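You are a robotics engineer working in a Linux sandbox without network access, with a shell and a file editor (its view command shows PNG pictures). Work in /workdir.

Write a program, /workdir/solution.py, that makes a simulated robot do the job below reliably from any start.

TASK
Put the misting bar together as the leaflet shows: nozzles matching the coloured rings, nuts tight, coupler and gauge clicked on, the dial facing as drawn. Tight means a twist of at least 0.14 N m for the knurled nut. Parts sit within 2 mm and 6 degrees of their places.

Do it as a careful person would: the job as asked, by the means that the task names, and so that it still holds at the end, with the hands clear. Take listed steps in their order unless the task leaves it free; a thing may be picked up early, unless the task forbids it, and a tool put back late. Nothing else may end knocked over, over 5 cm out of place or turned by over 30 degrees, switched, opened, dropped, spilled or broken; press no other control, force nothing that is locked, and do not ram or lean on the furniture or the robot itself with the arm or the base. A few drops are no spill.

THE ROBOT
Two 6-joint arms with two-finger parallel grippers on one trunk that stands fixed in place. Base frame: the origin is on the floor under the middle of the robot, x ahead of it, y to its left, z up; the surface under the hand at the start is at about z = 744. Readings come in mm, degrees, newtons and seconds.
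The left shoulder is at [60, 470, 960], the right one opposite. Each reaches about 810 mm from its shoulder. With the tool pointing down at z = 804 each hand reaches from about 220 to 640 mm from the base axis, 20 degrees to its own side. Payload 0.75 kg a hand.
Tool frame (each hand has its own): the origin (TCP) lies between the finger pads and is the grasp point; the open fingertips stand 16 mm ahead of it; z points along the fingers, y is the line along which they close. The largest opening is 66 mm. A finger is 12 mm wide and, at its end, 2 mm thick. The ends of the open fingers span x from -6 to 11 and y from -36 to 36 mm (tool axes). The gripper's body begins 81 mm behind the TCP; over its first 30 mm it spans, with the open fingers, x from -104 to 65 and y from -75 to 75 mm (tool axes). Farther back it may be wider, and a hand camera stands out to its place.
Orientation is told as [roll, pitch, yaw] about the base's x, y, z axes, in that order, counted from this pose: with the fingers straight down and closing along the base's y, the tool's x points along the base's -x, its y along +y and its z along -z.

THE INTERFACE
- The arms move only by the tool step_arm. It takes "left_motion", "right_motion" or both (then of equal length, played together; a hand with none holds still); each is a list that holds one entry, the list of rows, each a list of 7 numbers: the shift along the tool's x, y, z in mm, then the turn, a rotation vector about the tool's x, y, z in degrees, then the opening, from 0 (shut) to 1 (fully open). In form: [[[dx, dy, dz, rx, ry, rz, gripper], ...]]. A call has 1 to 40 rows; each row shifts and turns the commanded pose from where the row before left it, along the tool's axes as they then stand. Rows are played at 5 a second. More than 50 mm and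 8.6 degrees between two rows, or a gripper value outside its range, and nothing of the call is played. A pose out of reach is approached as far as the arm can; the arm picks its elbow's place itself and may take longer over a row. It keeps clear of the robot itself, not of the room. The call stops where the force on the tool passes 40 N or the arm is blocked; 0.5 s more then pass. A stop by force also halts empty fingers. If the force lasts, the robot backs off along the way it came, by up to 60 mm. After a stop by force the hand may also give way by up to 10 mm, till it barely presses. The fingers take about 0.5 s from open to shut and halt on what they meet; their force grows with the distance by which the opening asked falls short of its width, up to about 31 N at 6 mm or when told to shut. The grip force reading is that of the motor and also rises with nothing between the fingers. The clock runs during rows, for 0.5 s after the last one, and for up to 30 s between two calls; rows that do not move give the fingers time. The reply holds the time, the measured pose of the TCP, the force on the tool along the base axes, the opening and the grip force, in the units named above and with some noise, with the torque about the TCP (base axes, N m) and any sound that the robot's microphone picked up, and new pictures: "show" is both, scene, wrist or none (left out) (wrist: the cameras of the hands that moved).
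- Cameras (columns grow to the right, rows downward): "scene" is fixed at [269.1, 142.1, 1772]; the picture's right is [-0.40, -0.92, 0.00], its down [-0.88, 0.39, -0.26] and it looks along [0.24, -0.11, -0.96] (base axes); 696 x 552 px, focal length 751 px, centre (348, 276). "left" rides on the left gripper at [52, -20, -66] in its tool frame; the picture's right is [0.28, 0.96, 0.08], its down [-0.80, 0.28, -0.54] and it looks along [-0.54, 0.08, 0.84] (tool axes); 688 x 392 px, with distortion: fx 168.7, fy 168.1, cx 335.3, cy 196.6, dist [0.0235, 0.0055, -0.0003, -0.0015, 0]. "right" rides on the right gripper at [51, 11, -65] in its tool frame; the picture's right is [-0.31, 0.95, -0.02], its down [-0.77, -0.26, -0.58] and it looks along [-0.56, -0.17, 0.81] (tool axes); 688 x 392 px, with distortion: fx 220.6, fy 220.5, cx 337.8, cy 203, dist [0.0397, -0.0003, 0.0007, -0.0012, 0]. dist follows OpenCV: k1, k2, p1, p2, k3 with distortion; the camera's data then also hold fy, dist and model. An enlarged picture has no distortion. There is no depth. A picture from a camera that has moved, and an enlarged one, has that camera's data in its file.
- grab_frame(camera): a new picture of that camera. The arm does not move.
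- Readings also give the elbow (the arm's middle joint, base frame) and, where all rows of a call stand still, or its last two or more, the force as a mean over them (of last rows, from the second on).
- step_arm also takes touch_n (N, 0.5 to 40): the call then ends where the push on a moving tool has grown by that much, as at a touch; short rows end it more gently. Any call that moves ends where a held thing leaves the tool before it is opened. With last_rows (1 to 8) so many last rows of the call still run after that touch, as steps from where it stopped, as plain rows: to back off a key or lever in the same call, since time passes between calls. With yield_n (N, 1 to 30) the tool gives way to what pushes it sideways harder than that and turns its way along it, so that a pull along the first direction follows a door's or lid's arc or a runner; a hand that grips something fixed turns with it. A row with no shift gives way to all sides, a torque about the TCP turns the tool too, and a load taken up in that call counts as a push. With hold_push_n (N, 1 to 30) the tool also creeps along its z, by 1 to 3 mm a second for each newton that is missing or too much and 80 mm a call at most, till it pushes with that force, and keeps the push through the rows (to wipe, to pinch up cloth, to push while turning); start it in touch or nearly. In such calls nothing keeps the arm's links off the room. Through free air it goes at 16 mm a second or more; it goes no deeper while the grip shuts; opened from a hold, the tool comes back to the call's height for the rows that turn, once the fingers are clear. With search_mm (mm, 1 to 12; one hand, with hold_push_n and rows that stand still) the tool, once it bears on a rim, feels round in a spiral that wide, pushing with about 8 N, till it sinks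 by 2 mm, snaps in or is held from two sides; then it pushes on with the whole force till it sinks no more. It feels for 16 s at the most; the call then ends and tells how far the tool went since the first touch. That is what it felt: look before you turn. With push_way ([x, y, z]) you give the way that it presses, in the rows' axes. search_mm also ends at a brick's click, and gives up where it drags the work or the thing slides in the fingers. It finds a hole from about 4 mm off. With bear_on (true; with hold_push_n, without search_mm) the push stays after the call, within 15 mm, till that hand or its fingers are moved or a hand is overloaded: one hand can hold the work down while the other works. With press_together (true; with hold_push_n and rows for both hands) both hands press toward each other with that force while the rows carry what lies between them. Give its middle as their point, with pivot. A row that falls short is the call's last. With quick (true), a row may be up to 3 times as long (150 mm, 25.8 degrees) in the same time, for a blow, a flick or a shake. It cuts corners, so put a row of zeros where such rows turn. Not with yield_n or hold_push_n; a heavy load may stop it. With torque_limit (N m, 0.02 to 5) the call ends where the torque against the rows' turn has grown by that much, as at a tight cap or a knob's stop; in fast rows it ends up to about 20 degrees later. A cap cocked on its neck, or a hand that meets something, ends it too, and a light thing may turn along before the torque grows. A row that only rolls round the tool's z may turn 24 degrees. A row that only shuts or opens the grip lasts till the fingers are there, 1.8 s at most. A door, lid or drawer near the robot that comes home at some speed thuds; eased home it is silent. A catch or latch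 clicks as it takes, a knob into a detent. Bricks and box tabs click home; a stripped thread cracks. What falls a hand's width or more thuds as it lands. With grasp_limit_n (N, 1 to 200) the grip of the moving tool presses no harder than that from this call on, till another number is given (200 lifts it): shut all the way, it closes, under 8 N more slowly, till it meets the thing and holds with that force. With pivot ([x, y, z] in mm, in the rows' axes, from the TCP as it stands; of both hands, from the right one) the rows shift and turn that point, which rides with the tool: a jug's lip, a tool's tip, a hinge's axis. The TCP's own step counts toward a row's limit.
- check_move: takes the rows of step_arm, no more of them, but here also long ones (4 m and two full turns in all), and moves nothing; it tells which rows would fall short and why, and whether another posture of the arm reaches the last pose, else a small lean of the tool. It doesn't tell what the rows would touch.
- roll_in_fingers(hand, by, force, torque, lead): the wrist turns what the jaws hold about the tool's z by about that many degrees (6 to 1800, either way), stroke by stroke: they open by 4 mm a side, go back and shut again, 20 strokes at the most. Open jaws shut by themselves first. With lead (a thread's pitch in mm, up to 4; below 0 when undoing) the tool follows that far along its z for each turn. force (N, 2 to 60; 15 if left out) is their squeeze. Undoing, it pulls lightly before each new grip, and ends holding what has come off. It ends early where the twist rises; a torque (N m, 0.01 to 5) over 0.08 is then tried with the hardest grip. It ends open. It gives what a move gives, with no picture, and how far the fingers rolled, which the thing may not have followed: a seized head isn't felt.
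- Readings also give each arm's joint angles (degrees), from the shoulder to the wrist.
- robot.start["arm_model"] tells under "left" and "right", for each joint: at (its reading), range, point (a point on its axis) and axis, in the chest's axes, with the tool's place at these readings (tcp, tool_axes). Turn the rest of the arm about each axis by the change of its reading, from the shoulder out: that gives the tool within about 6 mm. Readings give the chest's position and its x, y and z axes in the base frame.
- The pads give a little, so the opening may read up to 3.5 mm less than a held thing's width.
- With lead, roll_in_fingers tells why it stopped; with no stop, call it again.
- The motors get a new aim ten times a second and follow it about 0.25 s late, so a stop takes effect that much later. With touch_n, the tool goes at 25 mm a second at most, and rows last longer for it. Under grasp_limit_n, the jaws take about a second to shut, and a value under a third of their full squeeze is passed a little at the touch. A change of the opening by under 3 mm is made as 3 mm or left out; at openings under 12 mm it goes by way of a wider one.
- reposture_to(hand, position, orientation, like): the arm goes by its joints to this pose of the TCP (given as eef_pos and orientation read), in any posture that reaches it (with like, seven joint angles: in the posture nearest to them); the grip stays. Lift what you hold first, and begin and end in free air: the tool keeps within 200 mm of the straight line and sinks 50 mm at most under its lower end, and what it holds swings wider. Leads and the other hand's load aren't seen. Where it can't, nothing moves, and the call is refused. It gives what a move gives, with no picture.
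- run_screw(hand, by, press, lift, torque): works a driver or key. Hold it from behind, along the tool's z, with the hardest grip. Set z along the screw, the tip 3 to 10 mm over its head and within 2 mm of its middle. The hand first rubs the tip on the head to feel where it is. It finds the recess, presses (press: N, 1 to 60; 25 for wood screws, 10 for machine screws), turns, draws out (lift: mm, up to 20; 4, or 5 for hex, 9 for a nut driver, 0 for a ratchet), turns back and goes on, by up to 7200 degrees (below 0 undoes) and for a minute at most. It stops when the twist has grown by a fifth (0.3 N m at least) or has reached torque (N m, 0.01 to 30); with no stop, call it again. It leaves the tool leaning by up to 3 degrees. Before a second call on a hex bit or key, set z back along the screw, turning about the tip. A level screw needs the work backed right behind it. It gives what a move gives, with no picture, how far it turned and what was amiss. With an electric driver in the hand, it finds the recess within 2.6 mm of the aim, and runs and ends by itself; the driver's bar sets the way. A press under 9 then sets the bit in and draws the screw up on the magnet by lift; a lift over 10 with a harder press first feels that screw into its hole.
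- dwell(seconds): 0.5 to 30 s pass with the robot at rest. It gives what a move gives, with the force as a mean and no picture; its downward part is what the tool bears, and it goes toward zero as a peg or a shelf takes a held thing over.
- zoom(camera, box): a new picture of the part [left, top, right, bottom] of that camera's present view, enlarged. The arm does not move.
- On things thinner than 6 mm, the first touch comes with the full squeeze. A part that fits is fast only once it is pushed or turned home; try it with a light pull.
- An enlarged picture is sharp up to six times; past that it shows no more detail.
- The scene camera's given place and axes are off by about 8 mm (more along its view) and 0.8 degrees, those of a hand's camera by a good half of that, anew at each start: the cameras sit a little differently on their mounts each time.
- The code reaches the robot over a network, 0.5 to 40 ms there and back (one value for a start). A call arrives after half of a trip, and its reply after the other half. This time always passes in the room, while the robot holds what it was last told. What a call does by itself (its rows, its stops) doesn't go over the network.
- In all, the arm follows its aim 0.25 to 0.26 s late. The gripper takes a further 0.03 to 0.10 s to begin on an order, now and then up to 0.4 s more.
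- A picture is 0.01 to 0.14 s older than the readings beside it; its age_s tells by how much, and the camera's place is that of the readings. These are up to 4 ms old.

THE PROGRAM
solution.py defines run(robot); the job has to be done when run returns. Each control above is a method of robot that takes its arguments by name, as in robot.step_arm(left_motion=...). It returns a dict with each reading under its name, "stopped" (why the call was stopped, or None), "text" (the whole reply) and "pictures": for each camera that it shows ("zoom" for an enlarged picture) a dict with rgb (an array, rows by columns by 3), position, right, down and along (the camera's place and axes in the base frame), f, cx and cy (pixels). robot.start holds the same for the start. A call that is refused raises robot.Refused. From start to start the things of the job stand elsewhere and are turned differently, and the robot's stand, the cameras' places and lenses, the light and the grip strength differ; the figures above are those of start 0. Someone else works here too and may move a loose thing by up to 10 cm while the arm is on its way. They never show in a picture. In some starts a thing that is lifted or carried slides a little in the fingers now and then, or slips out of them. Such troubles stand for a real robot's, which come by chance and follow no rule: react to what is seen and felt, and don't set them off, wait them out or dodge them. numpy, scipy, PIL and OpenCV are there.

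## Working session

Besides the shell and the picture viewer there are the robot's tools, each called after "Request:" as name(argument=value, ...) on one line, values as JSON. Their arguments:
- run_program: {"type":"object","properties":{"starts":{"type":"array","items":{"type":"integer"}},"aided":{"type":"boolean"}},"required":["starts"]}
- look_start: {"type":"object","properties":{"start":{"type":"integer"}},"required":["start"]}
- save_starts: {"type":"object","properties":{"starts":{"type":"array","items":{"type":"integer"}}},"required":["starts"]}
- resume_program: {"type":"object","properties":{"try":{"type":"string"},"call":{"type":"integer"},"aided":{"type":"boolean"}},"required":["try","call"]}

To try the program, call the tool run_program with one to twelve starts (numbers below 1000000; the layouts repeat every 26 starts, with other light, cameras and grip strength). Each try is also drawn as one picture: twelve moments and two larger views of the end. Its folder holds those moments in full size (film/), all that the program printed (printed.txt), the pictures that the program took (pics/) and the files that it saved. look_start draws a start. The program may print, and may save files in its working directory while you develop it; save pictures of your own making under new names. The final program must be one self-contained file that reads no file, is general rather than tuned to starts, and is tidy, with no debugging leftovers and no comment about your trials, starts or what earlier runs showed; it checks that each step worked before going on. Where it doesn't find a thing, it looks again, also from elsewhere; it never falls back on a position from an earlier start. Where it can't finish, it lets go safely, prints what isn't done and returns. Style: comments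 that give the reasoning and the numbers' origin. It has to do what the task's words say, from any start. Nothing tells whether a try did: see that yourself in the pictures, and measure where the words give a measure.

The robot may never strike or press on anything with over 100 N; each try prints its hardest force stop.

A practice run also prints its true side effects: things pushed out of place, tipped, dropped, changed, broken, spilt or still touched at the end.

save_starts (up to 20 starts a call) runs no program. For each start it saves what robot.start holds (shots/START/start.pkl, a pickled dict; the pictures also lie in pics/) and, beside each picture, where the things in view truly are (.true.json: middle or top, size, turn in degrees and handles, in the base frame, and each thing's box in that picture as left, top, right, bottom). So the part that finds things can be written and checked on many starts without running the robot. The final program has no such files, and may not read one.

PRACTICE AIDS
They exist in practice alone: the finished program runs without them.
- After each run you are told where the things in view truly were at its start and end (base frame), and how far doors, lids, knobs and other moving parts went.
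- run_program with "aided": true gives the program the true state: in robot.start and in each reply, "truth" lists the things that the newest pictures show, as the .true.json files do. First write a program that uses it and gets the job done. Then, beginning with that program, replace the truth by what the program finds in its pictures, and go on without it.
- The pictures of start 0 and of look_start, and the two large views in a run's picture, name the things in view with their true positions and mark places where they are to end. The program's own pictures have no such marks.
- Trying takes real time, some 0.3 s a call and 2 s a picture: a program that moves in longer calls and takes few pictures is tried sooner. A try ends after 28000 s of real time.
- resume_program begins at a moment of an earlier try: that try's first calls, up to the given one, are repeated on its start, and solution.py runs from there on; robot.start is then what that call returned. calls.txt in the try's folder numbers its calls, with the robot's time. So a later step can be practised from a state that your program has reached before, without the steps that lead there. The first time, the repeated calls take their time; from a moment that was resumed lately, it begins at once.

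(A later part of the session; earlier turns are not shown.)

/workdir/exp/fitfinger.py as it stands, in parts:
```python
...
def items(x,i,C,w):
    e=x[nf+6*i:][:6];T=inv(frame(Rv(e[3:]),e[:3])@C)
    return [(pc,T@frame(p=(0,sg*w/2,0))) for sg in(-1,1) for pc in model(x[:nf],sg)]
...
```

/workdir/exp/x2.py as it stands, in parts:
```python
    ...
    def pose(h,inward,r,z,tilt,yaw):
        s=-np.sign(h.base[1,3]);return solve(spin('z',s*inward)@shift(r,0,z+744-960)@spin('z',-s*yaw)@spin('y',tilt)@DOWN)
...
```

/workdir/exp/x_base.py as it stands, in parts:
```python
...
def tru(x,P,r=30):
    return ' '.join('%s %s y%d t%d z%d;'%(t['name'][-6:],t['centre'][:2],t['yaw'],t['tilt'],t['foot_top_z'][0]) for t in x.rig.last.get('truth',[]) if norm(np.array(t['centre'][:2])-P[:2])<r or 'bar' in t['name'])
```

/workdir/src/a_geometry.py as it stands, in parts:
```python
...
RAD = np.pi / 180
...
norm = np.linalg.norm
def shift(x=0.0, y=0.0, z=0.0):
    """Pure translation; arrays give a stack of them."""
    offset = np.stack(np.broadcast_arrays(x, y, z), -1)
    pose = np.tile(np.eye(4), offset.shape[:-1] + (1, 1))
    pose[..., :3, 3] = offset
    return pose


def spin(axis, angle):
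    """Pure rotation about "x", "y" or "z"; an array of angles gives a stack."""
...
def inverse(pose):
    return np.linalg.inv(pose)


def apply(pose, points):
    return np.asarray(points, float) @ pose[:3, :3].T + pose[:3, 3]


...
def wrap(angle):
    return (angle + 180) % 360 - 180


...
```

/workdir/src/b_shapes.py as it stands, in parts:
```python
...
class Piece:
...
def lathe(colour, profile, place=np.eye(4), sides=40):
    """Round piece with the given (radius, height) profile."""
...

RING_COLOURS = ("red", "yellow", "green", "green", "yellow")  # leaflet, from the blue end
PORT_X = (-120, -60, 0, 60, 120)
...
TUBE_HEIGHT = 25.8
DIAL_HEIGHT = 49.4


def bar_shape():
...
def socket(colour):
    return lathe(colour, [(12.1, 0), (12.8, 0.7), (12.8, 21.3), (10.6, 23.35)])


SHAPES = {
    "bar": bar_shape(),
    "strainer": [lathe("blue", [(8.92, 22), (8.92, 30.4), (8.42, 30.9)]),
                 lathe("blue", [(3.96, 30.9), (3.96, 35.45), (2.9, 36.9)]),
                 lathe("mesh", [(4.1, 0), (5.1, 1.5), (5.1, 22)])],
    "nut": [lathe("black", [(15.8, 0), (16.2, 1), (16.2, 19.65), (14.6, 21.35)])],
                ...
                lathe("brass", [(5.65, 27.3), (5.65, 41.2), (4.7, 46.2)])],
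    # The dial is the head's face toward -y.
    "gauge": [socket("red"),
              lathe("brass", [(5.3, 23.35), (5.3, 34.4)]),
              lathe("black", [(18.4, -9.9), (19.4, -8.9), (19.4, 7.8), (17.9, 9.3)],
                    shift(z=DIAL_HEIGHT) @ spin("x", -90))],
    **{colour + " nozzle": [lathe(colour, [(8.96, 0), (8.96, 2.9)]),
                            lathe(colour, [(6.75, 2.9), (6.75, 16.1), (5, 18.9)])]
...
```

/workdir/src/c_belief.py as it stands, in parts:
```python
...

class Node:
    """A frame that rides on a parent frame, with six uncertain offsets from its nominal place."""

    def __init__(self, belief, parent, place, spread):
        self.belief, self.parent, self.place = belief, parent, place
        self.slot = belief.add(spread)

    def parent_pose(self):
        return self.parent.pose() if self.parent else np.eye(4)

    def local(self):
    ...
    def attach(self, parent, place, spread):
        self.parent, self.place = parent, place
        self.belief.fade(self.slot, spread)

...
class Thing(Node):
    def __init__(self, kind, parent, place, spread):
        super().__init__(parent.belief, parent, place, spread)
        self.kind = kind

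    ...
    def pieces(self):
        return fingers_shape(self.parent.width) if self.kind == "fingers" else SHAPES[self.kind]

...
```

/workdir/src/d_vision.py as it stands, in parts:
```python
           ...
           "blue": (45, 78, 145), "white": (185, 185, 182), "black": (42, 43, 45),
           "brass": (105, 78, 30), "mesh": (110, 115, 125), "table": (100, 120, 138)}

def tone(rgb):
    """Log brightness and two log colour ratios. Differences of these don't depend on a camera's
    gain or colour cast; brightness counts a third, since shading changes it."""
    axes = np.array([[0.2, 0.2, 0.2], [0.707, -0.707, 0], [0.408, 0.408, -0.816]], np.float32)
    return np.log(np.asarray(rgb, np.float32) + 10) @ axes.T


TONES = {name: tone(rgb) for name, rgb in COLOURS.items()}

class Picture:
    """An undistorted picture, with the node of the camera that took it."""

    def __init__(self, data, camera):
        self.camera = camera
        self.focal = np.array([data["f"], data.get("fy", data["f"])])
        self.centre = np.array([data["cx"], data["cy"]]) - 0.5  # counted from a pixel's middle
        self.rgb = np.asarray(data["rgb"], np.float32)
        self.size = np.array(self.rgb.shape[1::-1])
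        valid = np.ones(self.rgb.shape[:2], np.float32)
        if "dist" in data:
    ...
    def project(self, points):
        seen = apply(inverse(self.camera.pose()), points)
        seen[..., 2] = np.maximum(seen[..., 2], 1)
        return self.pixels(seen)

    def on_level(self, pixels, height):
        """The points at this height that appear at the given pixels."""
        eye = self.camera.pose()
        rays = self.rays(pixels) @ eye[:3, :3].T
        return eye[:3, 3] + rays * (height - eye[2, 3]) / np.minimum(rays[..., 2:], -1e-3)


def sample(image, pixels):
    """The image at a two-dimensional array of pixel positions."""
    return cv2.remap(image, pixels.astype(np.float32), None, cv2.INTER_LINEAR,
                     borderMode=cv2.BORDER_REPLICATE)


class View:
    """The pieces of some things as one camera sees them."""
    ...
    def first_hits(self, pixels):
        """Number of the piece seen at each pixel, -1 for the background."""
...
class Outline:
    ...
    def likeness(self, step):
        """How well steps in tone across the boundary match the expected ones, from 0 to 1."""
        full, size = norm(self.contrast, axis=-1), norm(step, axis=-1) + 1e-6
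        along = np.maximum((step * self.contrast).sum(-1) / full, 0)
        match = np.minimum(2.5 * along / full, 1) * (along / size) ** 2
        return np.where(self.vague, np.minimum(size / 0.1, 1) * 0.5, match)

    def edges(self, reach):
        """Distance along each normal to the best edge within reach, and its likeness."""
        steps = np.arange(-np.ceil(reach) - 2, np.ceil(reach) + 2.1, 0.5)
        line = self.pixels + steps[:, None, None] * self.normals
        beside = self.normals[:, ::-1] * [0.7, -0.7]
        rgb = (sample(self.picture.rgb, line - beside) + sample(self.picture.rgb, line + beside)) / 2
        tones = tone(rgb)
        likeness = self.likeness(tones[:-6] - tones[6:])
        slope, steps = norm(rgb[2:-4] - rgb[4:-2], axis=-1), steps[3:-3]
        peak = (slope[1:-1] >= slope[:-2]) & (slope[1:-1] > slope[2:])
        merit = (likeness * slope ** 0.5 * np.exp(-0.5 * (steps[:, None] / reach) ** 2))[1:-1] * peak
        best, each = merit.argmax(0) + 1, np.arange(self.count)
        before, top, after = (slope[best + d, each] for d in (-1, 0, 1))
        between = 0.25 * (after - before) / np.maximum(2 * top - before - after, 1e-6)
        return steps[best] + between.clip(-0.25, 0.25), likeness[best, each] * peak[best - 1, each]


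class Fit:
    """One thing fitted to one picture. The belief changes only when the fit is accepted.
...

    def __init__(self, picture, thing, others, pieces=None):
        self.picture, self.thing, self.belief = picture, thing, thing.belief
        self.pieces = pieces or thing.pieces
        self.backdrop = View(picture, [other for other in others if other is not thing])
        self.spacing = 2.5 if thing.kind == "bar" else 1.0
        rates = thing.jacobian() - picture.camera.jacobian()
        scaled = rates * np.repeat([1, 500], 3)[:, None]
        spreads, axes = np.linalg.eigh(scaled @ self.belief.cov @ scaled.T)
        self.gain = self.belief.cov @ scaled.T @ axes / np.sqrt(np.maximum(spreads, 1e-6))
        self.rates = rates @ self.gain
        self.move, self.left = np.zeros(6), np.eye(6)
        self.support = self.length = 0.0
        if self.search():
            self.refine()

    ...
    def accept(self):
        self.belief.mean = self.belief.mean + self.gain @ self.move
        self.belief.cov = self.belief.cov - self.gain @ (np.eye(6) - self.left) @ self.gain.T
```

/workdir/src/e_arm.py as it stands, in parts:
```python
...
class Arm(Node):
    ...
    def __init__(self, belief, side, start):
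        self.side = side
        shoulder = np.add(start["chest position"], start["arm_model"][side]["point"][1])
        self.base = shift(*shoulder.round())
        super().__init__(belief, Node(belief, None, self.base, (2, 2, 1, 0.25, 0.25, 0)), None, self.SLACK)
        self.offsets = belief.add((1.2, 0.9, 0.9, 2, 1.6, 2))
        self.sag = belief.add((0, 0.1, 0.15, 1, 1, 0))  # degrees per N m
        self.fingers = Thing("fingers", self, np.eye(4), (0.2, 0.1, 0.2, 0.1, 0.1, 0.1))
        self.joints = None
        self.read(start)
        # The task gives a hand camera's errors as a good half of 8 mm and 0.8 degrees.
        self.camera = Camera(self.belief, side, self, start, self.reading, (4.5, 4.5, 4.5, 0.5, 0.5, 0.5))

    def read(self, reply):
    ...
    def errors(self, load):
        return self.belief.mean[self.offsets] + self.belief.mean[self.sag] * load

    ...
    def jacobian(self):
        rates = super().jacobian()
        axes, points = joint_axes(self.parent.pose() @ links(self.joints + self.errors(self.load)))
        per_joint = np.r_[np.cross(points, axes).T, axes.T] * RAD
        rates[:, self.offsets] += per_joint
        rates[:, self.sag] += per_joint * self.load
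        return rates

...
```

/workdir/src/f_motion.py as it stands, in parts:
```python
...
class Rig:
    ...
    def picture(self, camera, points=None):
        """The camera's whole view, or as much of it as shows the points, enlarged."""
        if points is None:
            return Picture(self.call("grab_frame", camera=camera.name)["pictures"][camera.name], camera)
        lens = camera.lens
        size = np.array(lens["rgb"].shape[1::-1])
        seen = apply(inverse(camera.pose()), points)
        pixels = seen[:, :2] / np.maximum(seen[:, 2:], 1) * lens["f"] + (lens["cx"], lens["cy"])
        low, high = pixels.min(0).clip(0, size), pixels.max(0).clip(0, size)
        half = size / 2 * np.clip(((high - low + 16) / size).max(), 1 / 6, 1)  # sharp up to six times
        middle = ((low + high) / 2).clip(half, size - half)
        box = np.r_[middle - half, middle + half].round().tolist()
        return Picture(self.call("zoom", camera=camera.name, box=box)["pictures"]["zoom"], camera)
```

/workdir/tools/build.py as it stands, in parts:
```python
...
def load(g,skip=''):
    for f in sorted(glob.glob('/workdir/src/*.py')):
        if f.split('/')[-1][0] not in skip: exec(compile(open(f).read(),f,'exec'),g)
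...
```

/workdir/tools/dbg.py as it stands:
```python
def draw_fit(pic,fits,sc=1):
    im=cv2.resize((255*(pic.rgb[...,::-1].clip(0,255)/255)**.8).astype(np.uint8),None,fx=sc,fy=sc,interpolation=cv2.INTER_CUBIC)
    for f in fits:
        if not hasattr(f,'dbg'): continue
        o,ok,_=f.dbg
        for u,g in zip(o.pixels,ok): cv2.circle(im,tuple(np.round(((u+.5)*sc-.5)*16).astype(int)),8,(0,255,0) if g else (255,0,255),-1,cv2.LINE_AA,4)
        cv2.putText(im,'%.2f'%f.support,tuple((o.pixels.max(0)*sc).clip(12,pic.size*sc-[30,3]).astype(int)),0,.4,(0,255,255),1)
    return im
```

View /workdir/v/a.png

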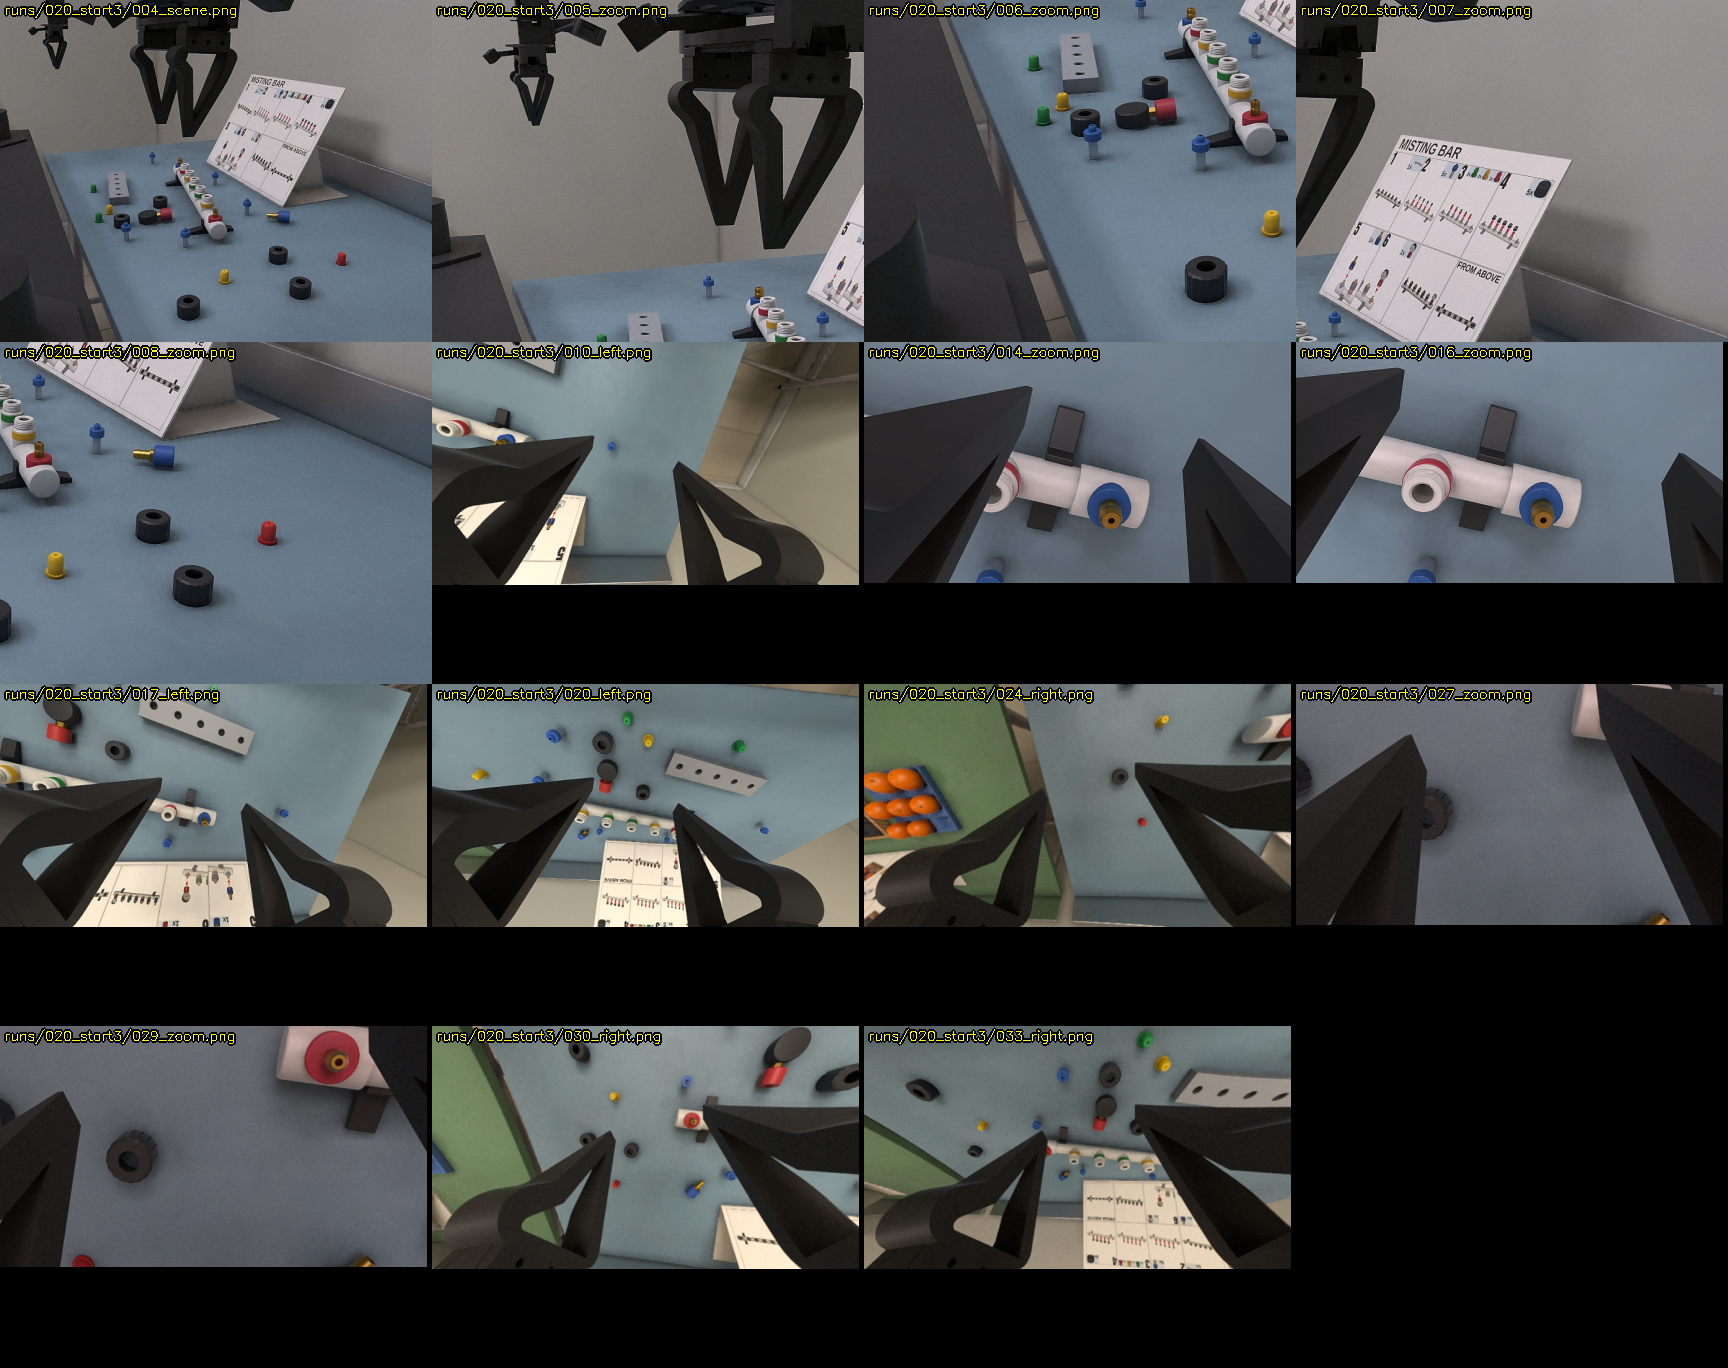

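```bash
cd /workdir && cat > exp/off.py <<'E'
import sys,pickle,json,glob,time
sys.path.insert(0,'/workdir/tools');import build
build.load(globals());exec(open('/workdir/tools/dbg.py').read())
np.set_printoptions(precision=1,suppress=True,linewidth=200)
def log(*a): print(*a)
def truth(s):
    t=json.load(open(f'/workdir/shots/{s}/pics/000_scene.true.json'));return t if isinstance(t,list) else t['things']
def rec(s): return pickle.load(open(glob.glob(f'/workdir/runs/02[01]_start{s}/rec.pkl')[0],'rb'))
class Fake:
    def __init__(s,r): s.start=r[0]
def kindof(n): return {'misting bar':'bar','knurled nut':'nut','hose coupler':'coupler'}.get(n,n)
STARTS=[*range(12),13,15,23,24]
E
cat > exp/t_leaf.py <<'E'
exec(open('/workdir/exp/off.py').read())
from scipy.optimize import least_squares
def cal(s):
    r=rec(s);rig=Rig(Fake(r));T=truth(s);table=Node(rig.belief,None,shift(z=T[0]['foot_top_z'][0]),(0,0,.3,0,0,0))
    th=[Thing(kindof(t['name']),table,shift(*t['centre'][:2])@spin('z',t['yaw']),(.4,.4,0,0,0,.4)) for t in T if 'coupler' not in t['name']]
    p=Picture(r[3][2]['pictures']['scene'],rig.scene)
    for t in th:
        f=Fit(p,t,th)
        if f.support>.6:f.accept()
    return p,table.pose()[2,3]
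p,z=cal(3);px=np.array([(207,163),(286,207),(345,88),(250,74)])/.62
def model(v): return apply(shift(v[0],v[1],z)@spin('z',v[2])@spin('y',v[5]),[(0,v[3]/2,0),(0,-v[3]/2,0),(0,-v[3]/2,v[4]),(0,v[3]/2,v[4])])
r=least_squares(lambda v:(p.project(model(v))-px).ravel(),[680,100,0,400,280,25]);print(r.x,r.fun)
print(p.on_level(np.array([(108,173),(125,172),(128,199),(107,200)])/.62,z+20))
ims=[]
for s,lev in((5,20),(1,89),(5,89),(8,0)):
    p,z=cal(s)
    if lev==89: lev=833-z
    X,Y=np.mgrid[850:0:-2,700:-700:-2];im=sample(p.rgb,p.project(np.stack([X,Y,0*X+z+lev],-1)))[...,::-1].astype(np.uint8).copy()
    for x in range(0,851,100): cv2.line(im,(0,(850-x)//2),(700,(850-x)//2),(0,255,255));cv2.putText(im,str(x),(0,(850-x)//2),0,.4,(0,255,255))
    for y in range(-600,601,200): cv2.line(im,((700-y)//2,0),((700-y)//2,425),(0,255,255))
    ims.append(im)
cv2.imwrite('/workdir/v/a.png',np.vstack([np.hstack(ims[:2]),np.hstack(ims[2:])]))
E
rm -f v/a.png; python3 exp/t_leaf.py
```

```text
[667.5 141.8   1.7 412.5 300.3  28.4] [ 0.  -0.1 -0.   0.1  0.  -0.3 -0.   0.4]
[[347.  290.9 761. ]
 [390.7 282.8 761. ]
 [344.6  74.2 761. ]
 [300.4  86.  761. ]]
```

View /workdir/v/a.png

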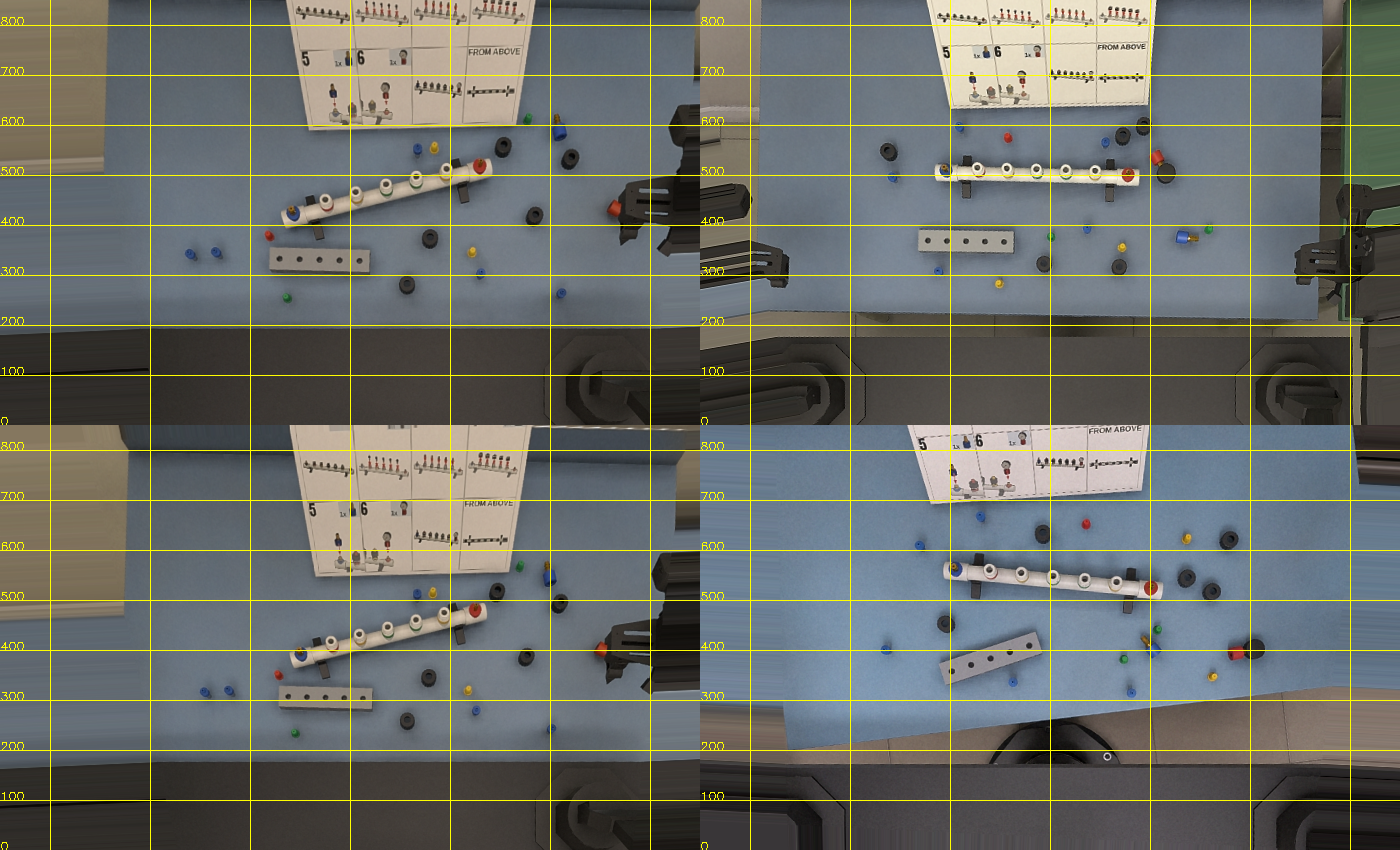

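```bash
cd /workdir && python3 - <<'E'
import re
def sub(f,a,b,n=1):
    s=open(f).read();assert a in s,(f,a);open(f,'w').write(s.replace(a,b,n))
sub('src/b_shapes.py','''RING_COLOURS =''','''def block(colour, xs, ys, zs, place=np.eye(4)):
    return Piece(colour, apply(place, list(itertools.product(xs, ys, zs))))


RING_COLOURS =''')
sub('src/b_shapes.py','''DIAL_HEIGHT = 49.4
''','''DIAL_HEIGHT = 49.4
LEAFLET_LEAN = spin("y", 28)
''')
sub('src/b_shapes.py','''    "strainer": [lathe''','''    "rack": [block("grey", (-100, 100), (-22, 22), (0, 20))],
    "leaflet": [block("white", (0, 2), (-208, 208), (z, z + 25), LEAFLET_LEAN) for z in range(0, 300, 25)],
    "strainer": [lathe''')
sub('src/c_belief.py','''

class Node:''','''
    def tie(self, slot, rates):
        """Let these quantities also vary with the others, at the given rates."""
        self.cov[slot] += rates @ self.cov
        self.cov[:, slot] += self.cov @ rates.T


class Node:''')
sub('src/c_belief.py','''    def __init__(self, kind, parent, place, spread):
        super().__init__(parent.belief, parent, place, spread)
''','''    """A thing rides on the table, a hand or the bar; it has no parent while its place is unknown."""

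    def __init__(self, belief, kind, parent=None, spread=(0,) * 6):
        super().__init__(belief, parent, np.eye(4), spread)
''')
sub('src/e_arm.py','Thing("fingers", self, np.eye(4), (','Thing(belief, "fingers", self, (')
sub('src/d_vision.py','''"brass": (105, 78, 30), "mesh": (110, 115, 125), "table": (100, 120, 138)}''','''"brass": (105, 78, 30), "mesh": (110, 115, 125), "grey": (140, 138, 138),
           "table": (100, 120, 138)}''')
sub('src/d_vision.py','''

class Picture:''','''

def likeness(step, contrast):
    """How well steps in tone match the expected ones, from 0 to 1."""
    full, size = norm(contrast, axis=-1), norm(step, axis=-1) + 1e-6
    along = np.maximum((step * contrast).sum(-1) / full, 0)
    return np.minimum(2.5 * along / full, 1) * (along / size) ** 2


class Picture:''')
sub('src/d_vision.py','''        """How well steps in tone across the boundary match the expected ones, from 0 to 1."""
        full, size = norm(self.contrast, axis=-1), norm(step, axis=-1) + 1e-6
        along = np.maximum((step * self.contrast).sum(-1) / full, 0)
        match = np.minimum(2.5 * along / full, 1) * (along / size) ** 2
        return np.where(self.vague, np.minimum(size / 0.1, 1) * 0.5, match)
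''','''        any_edge = np.minimum(norm(step, axis=-1) / 0.1, 1) * 0.5
        return np.where(self.vague, any_edge, likeness(step, self.contrast))
''')
s=open('src/d_vision.py').read()
a,b=s.split('    def edges(')
b=re.sub(r'(?<![.\w])likeness(?![.(])','match',b)
open('src/d_vision.py','w').write(a+'    def edges('+b)
sub('src/d_vision.py','''    def on_level(self''','''    def tones_at(self, points):
        """The tone where each point appears; outside the picture, that at its border."""
        pixels = self.project(points).round().clip(0, self.size - 1).astype(int)
        return self.tone[pixels[..., 1], pixels[..., 0]]

    def on_level(self''')
sub('src/d_vision.py','''    def __init__(self, picture, thing, others, pieces=None):
        self.picture, self.thing, self.belief = picture, thing, thing.belief
        self.pieces = pieces or thing.pieces
''','''    def __init__(self, picture, thing, others):
        self.picture, self.thing, self.belief = picture, thing, thing.belief
        # Only the fingers' tips are drawn exactly, and only the leaflet's foot shows against the table.
        self.pieces = thing.pieces[:{"fingers": 2, "leaflet": 4}.get(thing.kind)]
''')
E
cat > tools/sub.py <<'E'
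def sub(f,a,b,n=1):
    import glob
    if len(f)==1: f=glob.glob(f'/workdir/src/{f}_*.py')[0]
    s=open(f).read();assert a in s,(f,a);open(f,'w').write(s.replace(a,b,n))
def between(f,a,z,b):
    import glob
    if len(f)==1: f=glob.glob(f'/workdir/src/{f}_*.py')[0]
    s=open(f).read();i=s.index(a);j=s.index(z,i+1) if z else len(s);open(f,'w').write(s[:i]+b+s[j:])
E
cat > src/g_bench.py <<'E'
# ----------------------------------------------------------------------------------------------
# Finding things. Cheap tests suggest where a missing thing may be, and a fit decides.
# ----------------------------------------------------------------------------------------------

NOZZLES = [colour + " nozzle" for colour in RING_COLOURS]
PARTS = ["gauge", "coupler"] + NOZZLES + ["strainer"] * 5 + ["nut"] * 5
WORK_AREA = ((190, 880), (-850, 850))  # from the robot's base plate out to the arms' reach

# The ways in which a part can rest, as turns about its x. Those with a thin end lie a little tipped.
RESTS = {"gauge": (95, 0, -95), "coupler": (90, 0), "strainer": (0, 80), "nut": (0, 180, 90),
         **dict.fromkeys(NOZZLES, (0, 99.5))}

# The pale rectangle by which a big thing is spotted: place on it, half sizes, headings to try.
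PLATES = {"bar": (shift(z=TUBE_HEIGHT), 212, 14, np.arange(0, 180, 3)),
          "leaflet": (LEAFLET_LEAN @ shift(z=150) @ spin("y", -90) @ spin("z", -90), 208, 150,
                      np.arange(-60, 61, 3)),
          "rack": (shift(z=15), 100, 24, np.arange(0, 180, 6))}


def colour_of(kind):
    return SHAPES[kind][0].colour


def blob_centre(kind):
    corners = np.concatenate([p.corners for p in SHAPES[kind] if p.colour == colour_of(kind)])
    return np.array([0, 0, (corners[:, 2].min() + corners[:, 2].max()) / 2])


def resting(kind, tip):
    """Pose of a part that rests on the table with its coloured body over the origin."""
    pose = spin("x", tip) @ shift(*-blob_centre(kind))
    return shift(z=-min(apply(pose, piece.corners)[:, 2].min() for piece in SHAPES[kind])) @ pose


def plate_guesses(picture, kind, level):
    """The few places at which a big thing's rectangle is paler inside than outside all round."""
    place, long, wide, headings = PLATES[kind]
    xs, ys, turns = (grid.ravel() for grid in np.meshgrid(*(np.arange(*r, 12) for r in WORK_AREA), headings))
    guesses = np.c_[xs, ys, turns, 0.0 * xs]
    if kind == "leaflet":
        rim = [((x * long, -wide), (0, -1)) for x in (0, -0.9, 0.9, -0.5, 0.5)]
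        rim += [((side * long, y * wide), (side, 0)) for y in (-0.8, -0.4) for side in (-1, 1)]
    else:
        rim = [((x * long, side * wide), (0, side)) for x in (0.15, -0.42, 0.42, -0.15, -0.96, 0.96) for side in (-1, 1)]
        rim += [((side * long, 0), (side, 0)) for side in (-1, 1)]

    def tones(point):
        x, y, z = apply(place, np.r_[point, 0])
        offsets = (x + 1j * y) * np.exp(1j * RAD * guesses[:, 2])
        return picture.tones_at(np.c_[guesses[:, 0] + offsets.real, guesses[:, 1] + offsets.imag, np.full(len(offsets), level + z)])

    for count, (point, outward) in enumerate(np.array(rim)):
        guesses[:, 3] += likeness(tones(point - 12 * outward) - tones(point + 16 * outward), TONES[colour_of(kind)] - TONES["table"])
        if count >= 2:
            guesses = guesses[np.argsort(-guesses[:, 3])[:max(500, len(guesses) // 3)]]
    for _ in range(5):
        if len(guesses):
            x, y, angle, _ = guesses[0]
            yield from shift(x, y) @ spin("z", [angle, angle + 180] if kind == "bar" else [angle])
            guesses = guesses[norm(guesses[:, :2] - (x, y), axis=1) > 20]


def blobs(picture, colours, level):
    """Pixels at which a part-sized patch stands out from its surroundings in one of the colours."""
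    xs, ys = np.meshgrid(*(np.arange(*r, 2.0) for r in WORK_AREA))
    pixels = picture.project(np.stack([xs, ys, 0 * xs + level + 15], -1))
    above = sample(picture.tone, pixels)
    step = cv2.GaussianBlur(above, (0, 0), 2.2) - cv2.GaussianBlur(above, (0, 0), 9)
    for colour in colours:
        match = likeness(step, 4 * (TONES[colour] - TONES["table"])).astype(np.float32)
        match = cv2.GaussianBlur(match, (0, 0), 3 if colour == "black" else 1.5)
        peaks = (match == cv2.dilate(match, np.ones((13, 13)))) & (match > 0.12) & (sample(picture.valid, pixels) > 0.99)
        for pixel in pixels[peaks][np.argsort(-match[peaks])][:20]:
            yield colour, pixel


class Bench(Rig):
    """The rig with what it knows of the table and the things on it."""

    def __init__(self, robot):
        super().__init__(robot)
        self.table = Node(self.belief, None, shift(z=744), (0, 0, 8, 0, 0, 0))  # as the task gives it
        self.bar, self.leaflet, self.rack = (Thing(self.belief, kind) for kind in PLATES)
        self.parts = [Thing(self.belief, kind) for kind in PARTS]
        self.things = [self.bar, self.leaflet, self.rack] + self.parts

    def level(self):
        return self.table.pose()[2, 3]

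    def known(self):
        return [thing for thing in self.things if thing.parent]

    def missing(self):
        return [thing for thing in self.things if not thing.parent]

    def in_sight(self):
        return self.known() + [hand.fingers for hand in self.hands]

    def measure(self, picture, thing):
        """Refine a thing's place. Gives whether it is there, or None if too little of it shows."""
        fit = Fit(picture, thing, self.in_sight())
        note_fit(picture, fit)  # DBG
        if fit.length > 20 and fit.support > 0.55:
            fit.accept()
            return True
        return False if fit.length > 35 and fit.support < 0.4 else None

    def suppose(self, thing, place, spread, camera):
        """Put a thing where a camera seems to show it; its place shares that camera's errors."""
        thing.attach(self.table, place, spread)
        point, rates = thing.pose()[:3, 3], camera.jacobian() - self.table.jacobian()
        speeds, ray = rates[:3] + np.cross(rates[3:].T, point).T, point - camera.pose()[:3, 3]
        self.belief.tie(thing.slot[:2], speeds[:2] - np.outer(ray[:2] / ray[2], speeds[2]))

    def choose(self, picture, guesses, support):
        """Of guesses (thing, place, spread), keep the one that explains most outline, if any is good."""
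        best = (0, None, None)
        for guess in guesses:
            self.suppose(*guess, picture.camera)
            fit = Fit(picture, guess[0], self.in_sight())
            guess[0].parent = None
            merit = fit.length * (fit.support - 0.5) ** 2
            if fit.support > support and fit.length > (200 if guess[0].kind in PLATES else 35) and merit > best[0]:
                best = (merit, guess, fit)
        if best[0]:
            self.suppose(*best[1], picture.camera)
            best[2].accept()
            note_fit(picture, best[2], "found")  # DBG

    def discover(self, picture):
        """Look for all missing things in a picture."""
        for thing in self.missing():
            if thing.kind in PLATES:
                places = plate_guesses(picture, thing.kind, self.level())
                self.choose(picture, [(thing, place, (9, 9, 0, 0, 0, 3)) for place in places], 0.6)
        colours = dict.fromkeys(colour_of(part.kind) for part in self.parts if not part.parent)
        for colour, pixel in blobs(picture, colours, self.level()) if colours else ():
            around = pixel + 2 * np.array([(0, 0), (1, 0), (-1, 0), (0, 1), (0, -1)])
            if View(picture, self.in_sight()).first_hits(around).max() >= 0:
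                continue
            guesses = []
            for kind, part in {p.kind: p for p in self.missing() if colour_of(p.kind) == colour}.items():
                for tip in RESTS[kind]:
                    rest, lies = resting(kind, tip), tip % 180 != 0
                    x, y, _ = picture.on_level(pixel, self.level() + apply(rest, blob_centre(kind))[2])
                    headings = np.arange(0, 360, 45) if lies or kind == "gauge" else [0]
                    spread = (3, 3, 0.3 * lies, 2 * lies, 2 * lies, 15 * (len(headings) > 1))
                    guesses += [(part, place, spread) for place in shift(x, y) @ spin("z", headings) @ rest]
            self.choose(picture, guesses, 0.7)

    def review(self, picture):
        """Check all that a picture shows against what is known: refine, give up as gone, or find."""
        for thing in self.known():
            if thing.parent is self.table and self.measure(picture, thing) is False and thing in self.parts:
                log("gone", thing.kind, thing.pose()[:3, 3])  # DBG
                thing.parent = None
        self.discover(picture)
E
cat > exp/t_det.py <<'E'
exec(open('/workdir/exp/off.py').read())
FITS=[];V='-v' in sys.argv
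def note_fit(p,f,tag=''): FITS.append((f,tag))
def show(s,i,p,t0):
    if V:
        print(i,p.camera.name,'%.1fs'%(time.time()-t0),' '.join('%s%s%.2f/%d'%('+'*bool(t),f.thing.kind[:3],f.support,f.length) for f,t in FITS if f.length>5))
        cv2.imwrite(f'/workdir/v/d{i:02d}.png',draw_fit(p,[f for f,t in FITS]))
    FITS.clear()
def score(b,s):
    T=[t for t in truth(s)];out=[];used=set();E=[]
    for t in T:
        c=[(norm(apply(x.pose(),(0,0,23 if x.kind=='coupler' else 0))[:2]-t['centre'][:2]),i) for i,x in enumerate(b.things) if x.parent and x.kind==kindof(t['name'])]
        if not c or min(c)[0]>20: out.append('MISS %s %s'%(t['name'],t['centre'][:2]))
        else: E.append(min(c)[0])
    for x in b.parts:
        if x.parent:
            tip=np.degrees(np.arctan2(x.pose()[2,1],x.pose()[2,2]))
            if abs(wrap(tip-RESTS[x.kind][0]))>8: out.append('TIP %s %d %s'%(x.kind,tip,x.pose()[:2,3]))
    return 'err %.1f'%max(E+[0]),[t.kind for t in b.missing()],out
for s in [int(a) for a in sys.argv[1:] if a!='-v'] or STARTS:
    r=rec(s);b=Bench(Fake(r));T0=time.time();last=r[0];pics=[]
    for i,(n,k,rep) in enumerate(r[1:]):
        if 'left_eef_pos' in rep: last=rep
        if n in('zoom','grab_frame'): pics.append((i,n,k['camera'],rep['pictures']['zoom' if n=='zoom' else k['camera']],last))
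    for j in [0,1,2,3,4,6,7,9,8,5,11,12,14,13,10]:
        i,n,c,d,last=pics[j];t0=time.time()
        for h in b.hands: h.read(last)
        h=b.hands[c=='right'];p=Picture(d,b.scene if c=='scene' else h.camera)
        if c=='scene': b.discover(p)
        elif n=='zoom': b.measure(p,h.fingers)
        else: b.review(p)
        show(s,j,p,t0)
        if j==4: print(s,'scene',*score(b,s))
    print(s,'%.0fs'%(time.time()-T0),*score(b,s),'dz %.1f'%(b.level()-truth(s)[0]['foot_top_z'][0]),flush=True)
E
rm -f v/d*.png; OMP_NUM_THREADS=1 python3 exp/t_det.py 3 -v
```

```text
0 scene 8.4s +bar0.94/918 +lea0.96/443 +rac0.61/255 +red1.00/72 +gau0.92/226 +cou0.94/168 +str1.00/70 +str1.00/73 +str0.99/65 +str1.00/70 +yel1.00/71 +yel1.00/69 +gre1.00/71 +gre1.00/73 +nut1.00/116 +nut1.00/115 +nut1.00/113 +nut1.00/95 +nut0.78/112
1 scene 0.1s 
2 scene 0.4s +str0.95/71
3 scene 0.0s 
4 scene 0.0s 
3 scene err 18.5 [] ['TIP gauge -95 [397.2 -30.8]']
6 left 0.1s fin0.95/121
7 left 0.0s fin1.00/96
9 left 0.6s bar0.99/768 lea1.00/359 rac0.77/480 gau0.98/230 cou0.66/143 yel0.97/63 gre1.00/74 gre1.00/64 yel1.00/91 str0.98/73 str0.99/66 str0.93/50 str0.99/82 str0.97/63 nut1.00/120 nut1.00/115
8 left 0.4s bar0.99/890 lea0.95/349 rac0.71/516 gau0.92/300 gre0.80/55 str0.99/71 str0.91/67 nut0.95/131
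5 left 0.2s bar0.97/506 lea0.98/131 rac0.58/177 str1.00/51
11 right 0.0s fin0.88/98
12 right 0.0s fin0.96/70
14 right 0.5s bar0.96/891 lea1.00/421 rac0.55/248 gau0.93/242 cou0.75/134 yel0.95/76 gre1.00/70 yel0.96/75 str0.97/65 str1.00/68 str0.98/65 str0.86/59 nut1.00/123 nut1.00/67 nut1.00/125 nut1.00/146
13 right 0.4s bar0.95/339 lea1.00/127 gau0.91/266 cou0.93/161 red1.00/68 yel0.96/63 str0.98/60 str0.87/65 nut0.91/109 nut1.00/113 nut1.00/72 nut1.00/136
10 right 0.2s bar0.95/210 red1.00/68 yel0.94/75 nut1.00/113
3 12s err 2.7 [] ['TIP gauge -96 [408.8 -31.2]'] dz 1.1
```

```bash
cd /workdir && python3 - <<'E'
import sys;sys.path.insert(0,'tools');from sub import *
between('b','    # The dial is','    **{colour','''    # The dial is the head's face toward -y.
    "gauge": [socket("red"),
              lathe("brass", [(5.3, 23.35), (5.3, 34.4)]),
              lathe("black", [(18.4, -9.9), (19.4, -8.9), (19.4, 7.8), (17.9, 9.3)], GAUGE_HEAD),
              lathe("white", [(16.5, -10), (16.5, -9)], GAUGE_HEAD)],
''')
sub('b','DIAL_HEIGHT = 49.4','GAUGE_HEAD = shift(z=49.4) @ spin("x", -90)')
sub('g','"nut": (0, 180, 90)','"nut": (0, 90)')
E
export OMP_NUM_THREADS=1; python3 -m cProfile -s cumtime exp/t_det.py 3 | grep -E "^ +[0-9]" | head -24 | cut -c1-130
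cat > exp/t_rack.py <<'E'
src=open('/workdir/exp/t_det.py').read().replace("        show(s,j,p,t0)","""        for f,t in FITS:
            if f.thing.kind in('rack',) and f.length>200 and n!='zoom': OBS.append((s,p,p.camera.pose(),b))
        FITS.clear()""")
OBS=[];exec(src)
ims=[]
for s,p,eye,b in OBS[:12]:
    R=b.rack.pose();Y,X=np.mgrid[60:-60:-.5,-140:140:.5];P=apply(inverse(eye)@R,np.stack([X,Y,0*X+20],-1));im=sample(p.rgb,p.pixels(P))[...,::-1].astype(np.uint8).copy()
    e=apply(inverse(R),eye[:3,3])
    for c in b.rack.pieces[0].corners:
        q=e+(c-e)*(20-e[2])/(c[2]-e[2]);cv2.circle(im,(int((q[0]+140)*2),int((60-q[1])*2)),2,(0,0,255) if c[2] else (0,255,0),-1)
    ims.append(im)
cv2.imwrite('/workdir/v/a.png',np.vstack([np.hstack(ims[i:i+3]) for i in range(0,len(ims)-2,3)]))
E
rm -f v/a.png; python3 exp/t_rack.py 3 4 8
```

```text
         7739283 function calls (7691335 primitive calls) in 14.014 seconds
    387/1    0.004    0.000   14.015   14.015 {built-in method builtins.exec}
        1    0.001    0.001   14.015   14.015 t_det.py:1(<module>)
      362    0.042    0.000   11.546    0.032 d_vision.py:181(__init__)
       11    0.007    0.001   10.695    0.972 g_bench.py:130(discover)
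       29    0.018    0.001    8.984    0.310 g_bench.py:115(choose)
     2004    0.119    0.000    6.975    0.003 d_vision.py:197(outline)
     2004    0.333    0.000    5.801    0.003 d_vision.py:136(__init__)
      302    0.151    0.001    4.921    0.016 d_vision.py:244(refine)
      362    0.146    0.000    4.840    0.013 d_vision.py:212(search)
     2082    2.015    0.001    4.310    0.002 d_vision.py:98(first_hits)
        6    0.000    0.000    2.986    0.498 g_bench.py:151(review)
   427947    2.931    0.000    2.931    0.000 {method 'reduce' of 'numpy.ufunc' objects}
      123    0.001    0.000    2.711    0.022 g_bench.py:99(measure)
     2444    0.306    0.000    2.586    0.001 d_vision.py:84(__init__)
   234196    0.093    0.000    1.417    0.000 {method 'all' of 'numpy.ndarray' objects}
   234202    0.059    0.000    1.324    0.000 _methods.py:66(_all)
       56    0.003    0.000    1.244    0.022 __init__.py:1(<module>)
     7934    0.319    0.000    1.055    0.000 d_vision.py:114(rim)
       23    0.052    0.002    0.993    0.043 g_bench.py:35(plate_guesses)
    67106    0.675    0.000    0.922    0.000 _index_tricks_impl.py:344(__getitem__)
     1642    0.044    0.000    0.812    0.000 d_vision.py:154(likeness)
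      434    0.001    0.000    0.785    0.002 einsumfunc.py:1057(einsum)
      434    0.784    0.002    0.784    0.002 {built-in method numpy._core._multiarray_umath.c_einsum}
3 scene err 16.0 ['strainer'] ['MISS strainer [297.0, -93.0]']
3 11s err 2.1 [] [] dz 0.5
4 scene err 18.0 ['rack', 'strainer'] ['MISS strainer [437.0, 241.0]', 'TIP green nozzle 102 [451.  154.6]', 'TIP nut 93 [ 369.9 -158.6]', 'TIP nut 86 [ 375.4 -366.2]']
gone green nozzle [446.  153.5 743.9]
gone green nozzle [443.6 144.1 738.9]
gone nut [ 373.1 -152.2  745.2]
gone nut [ 381.3 -364.9  745.4]
4 16s err 7.5 [] [] dz -5.7
8 scene err 13.1 [] []
8 11s err 2.4 [] [] dz 7.1
```

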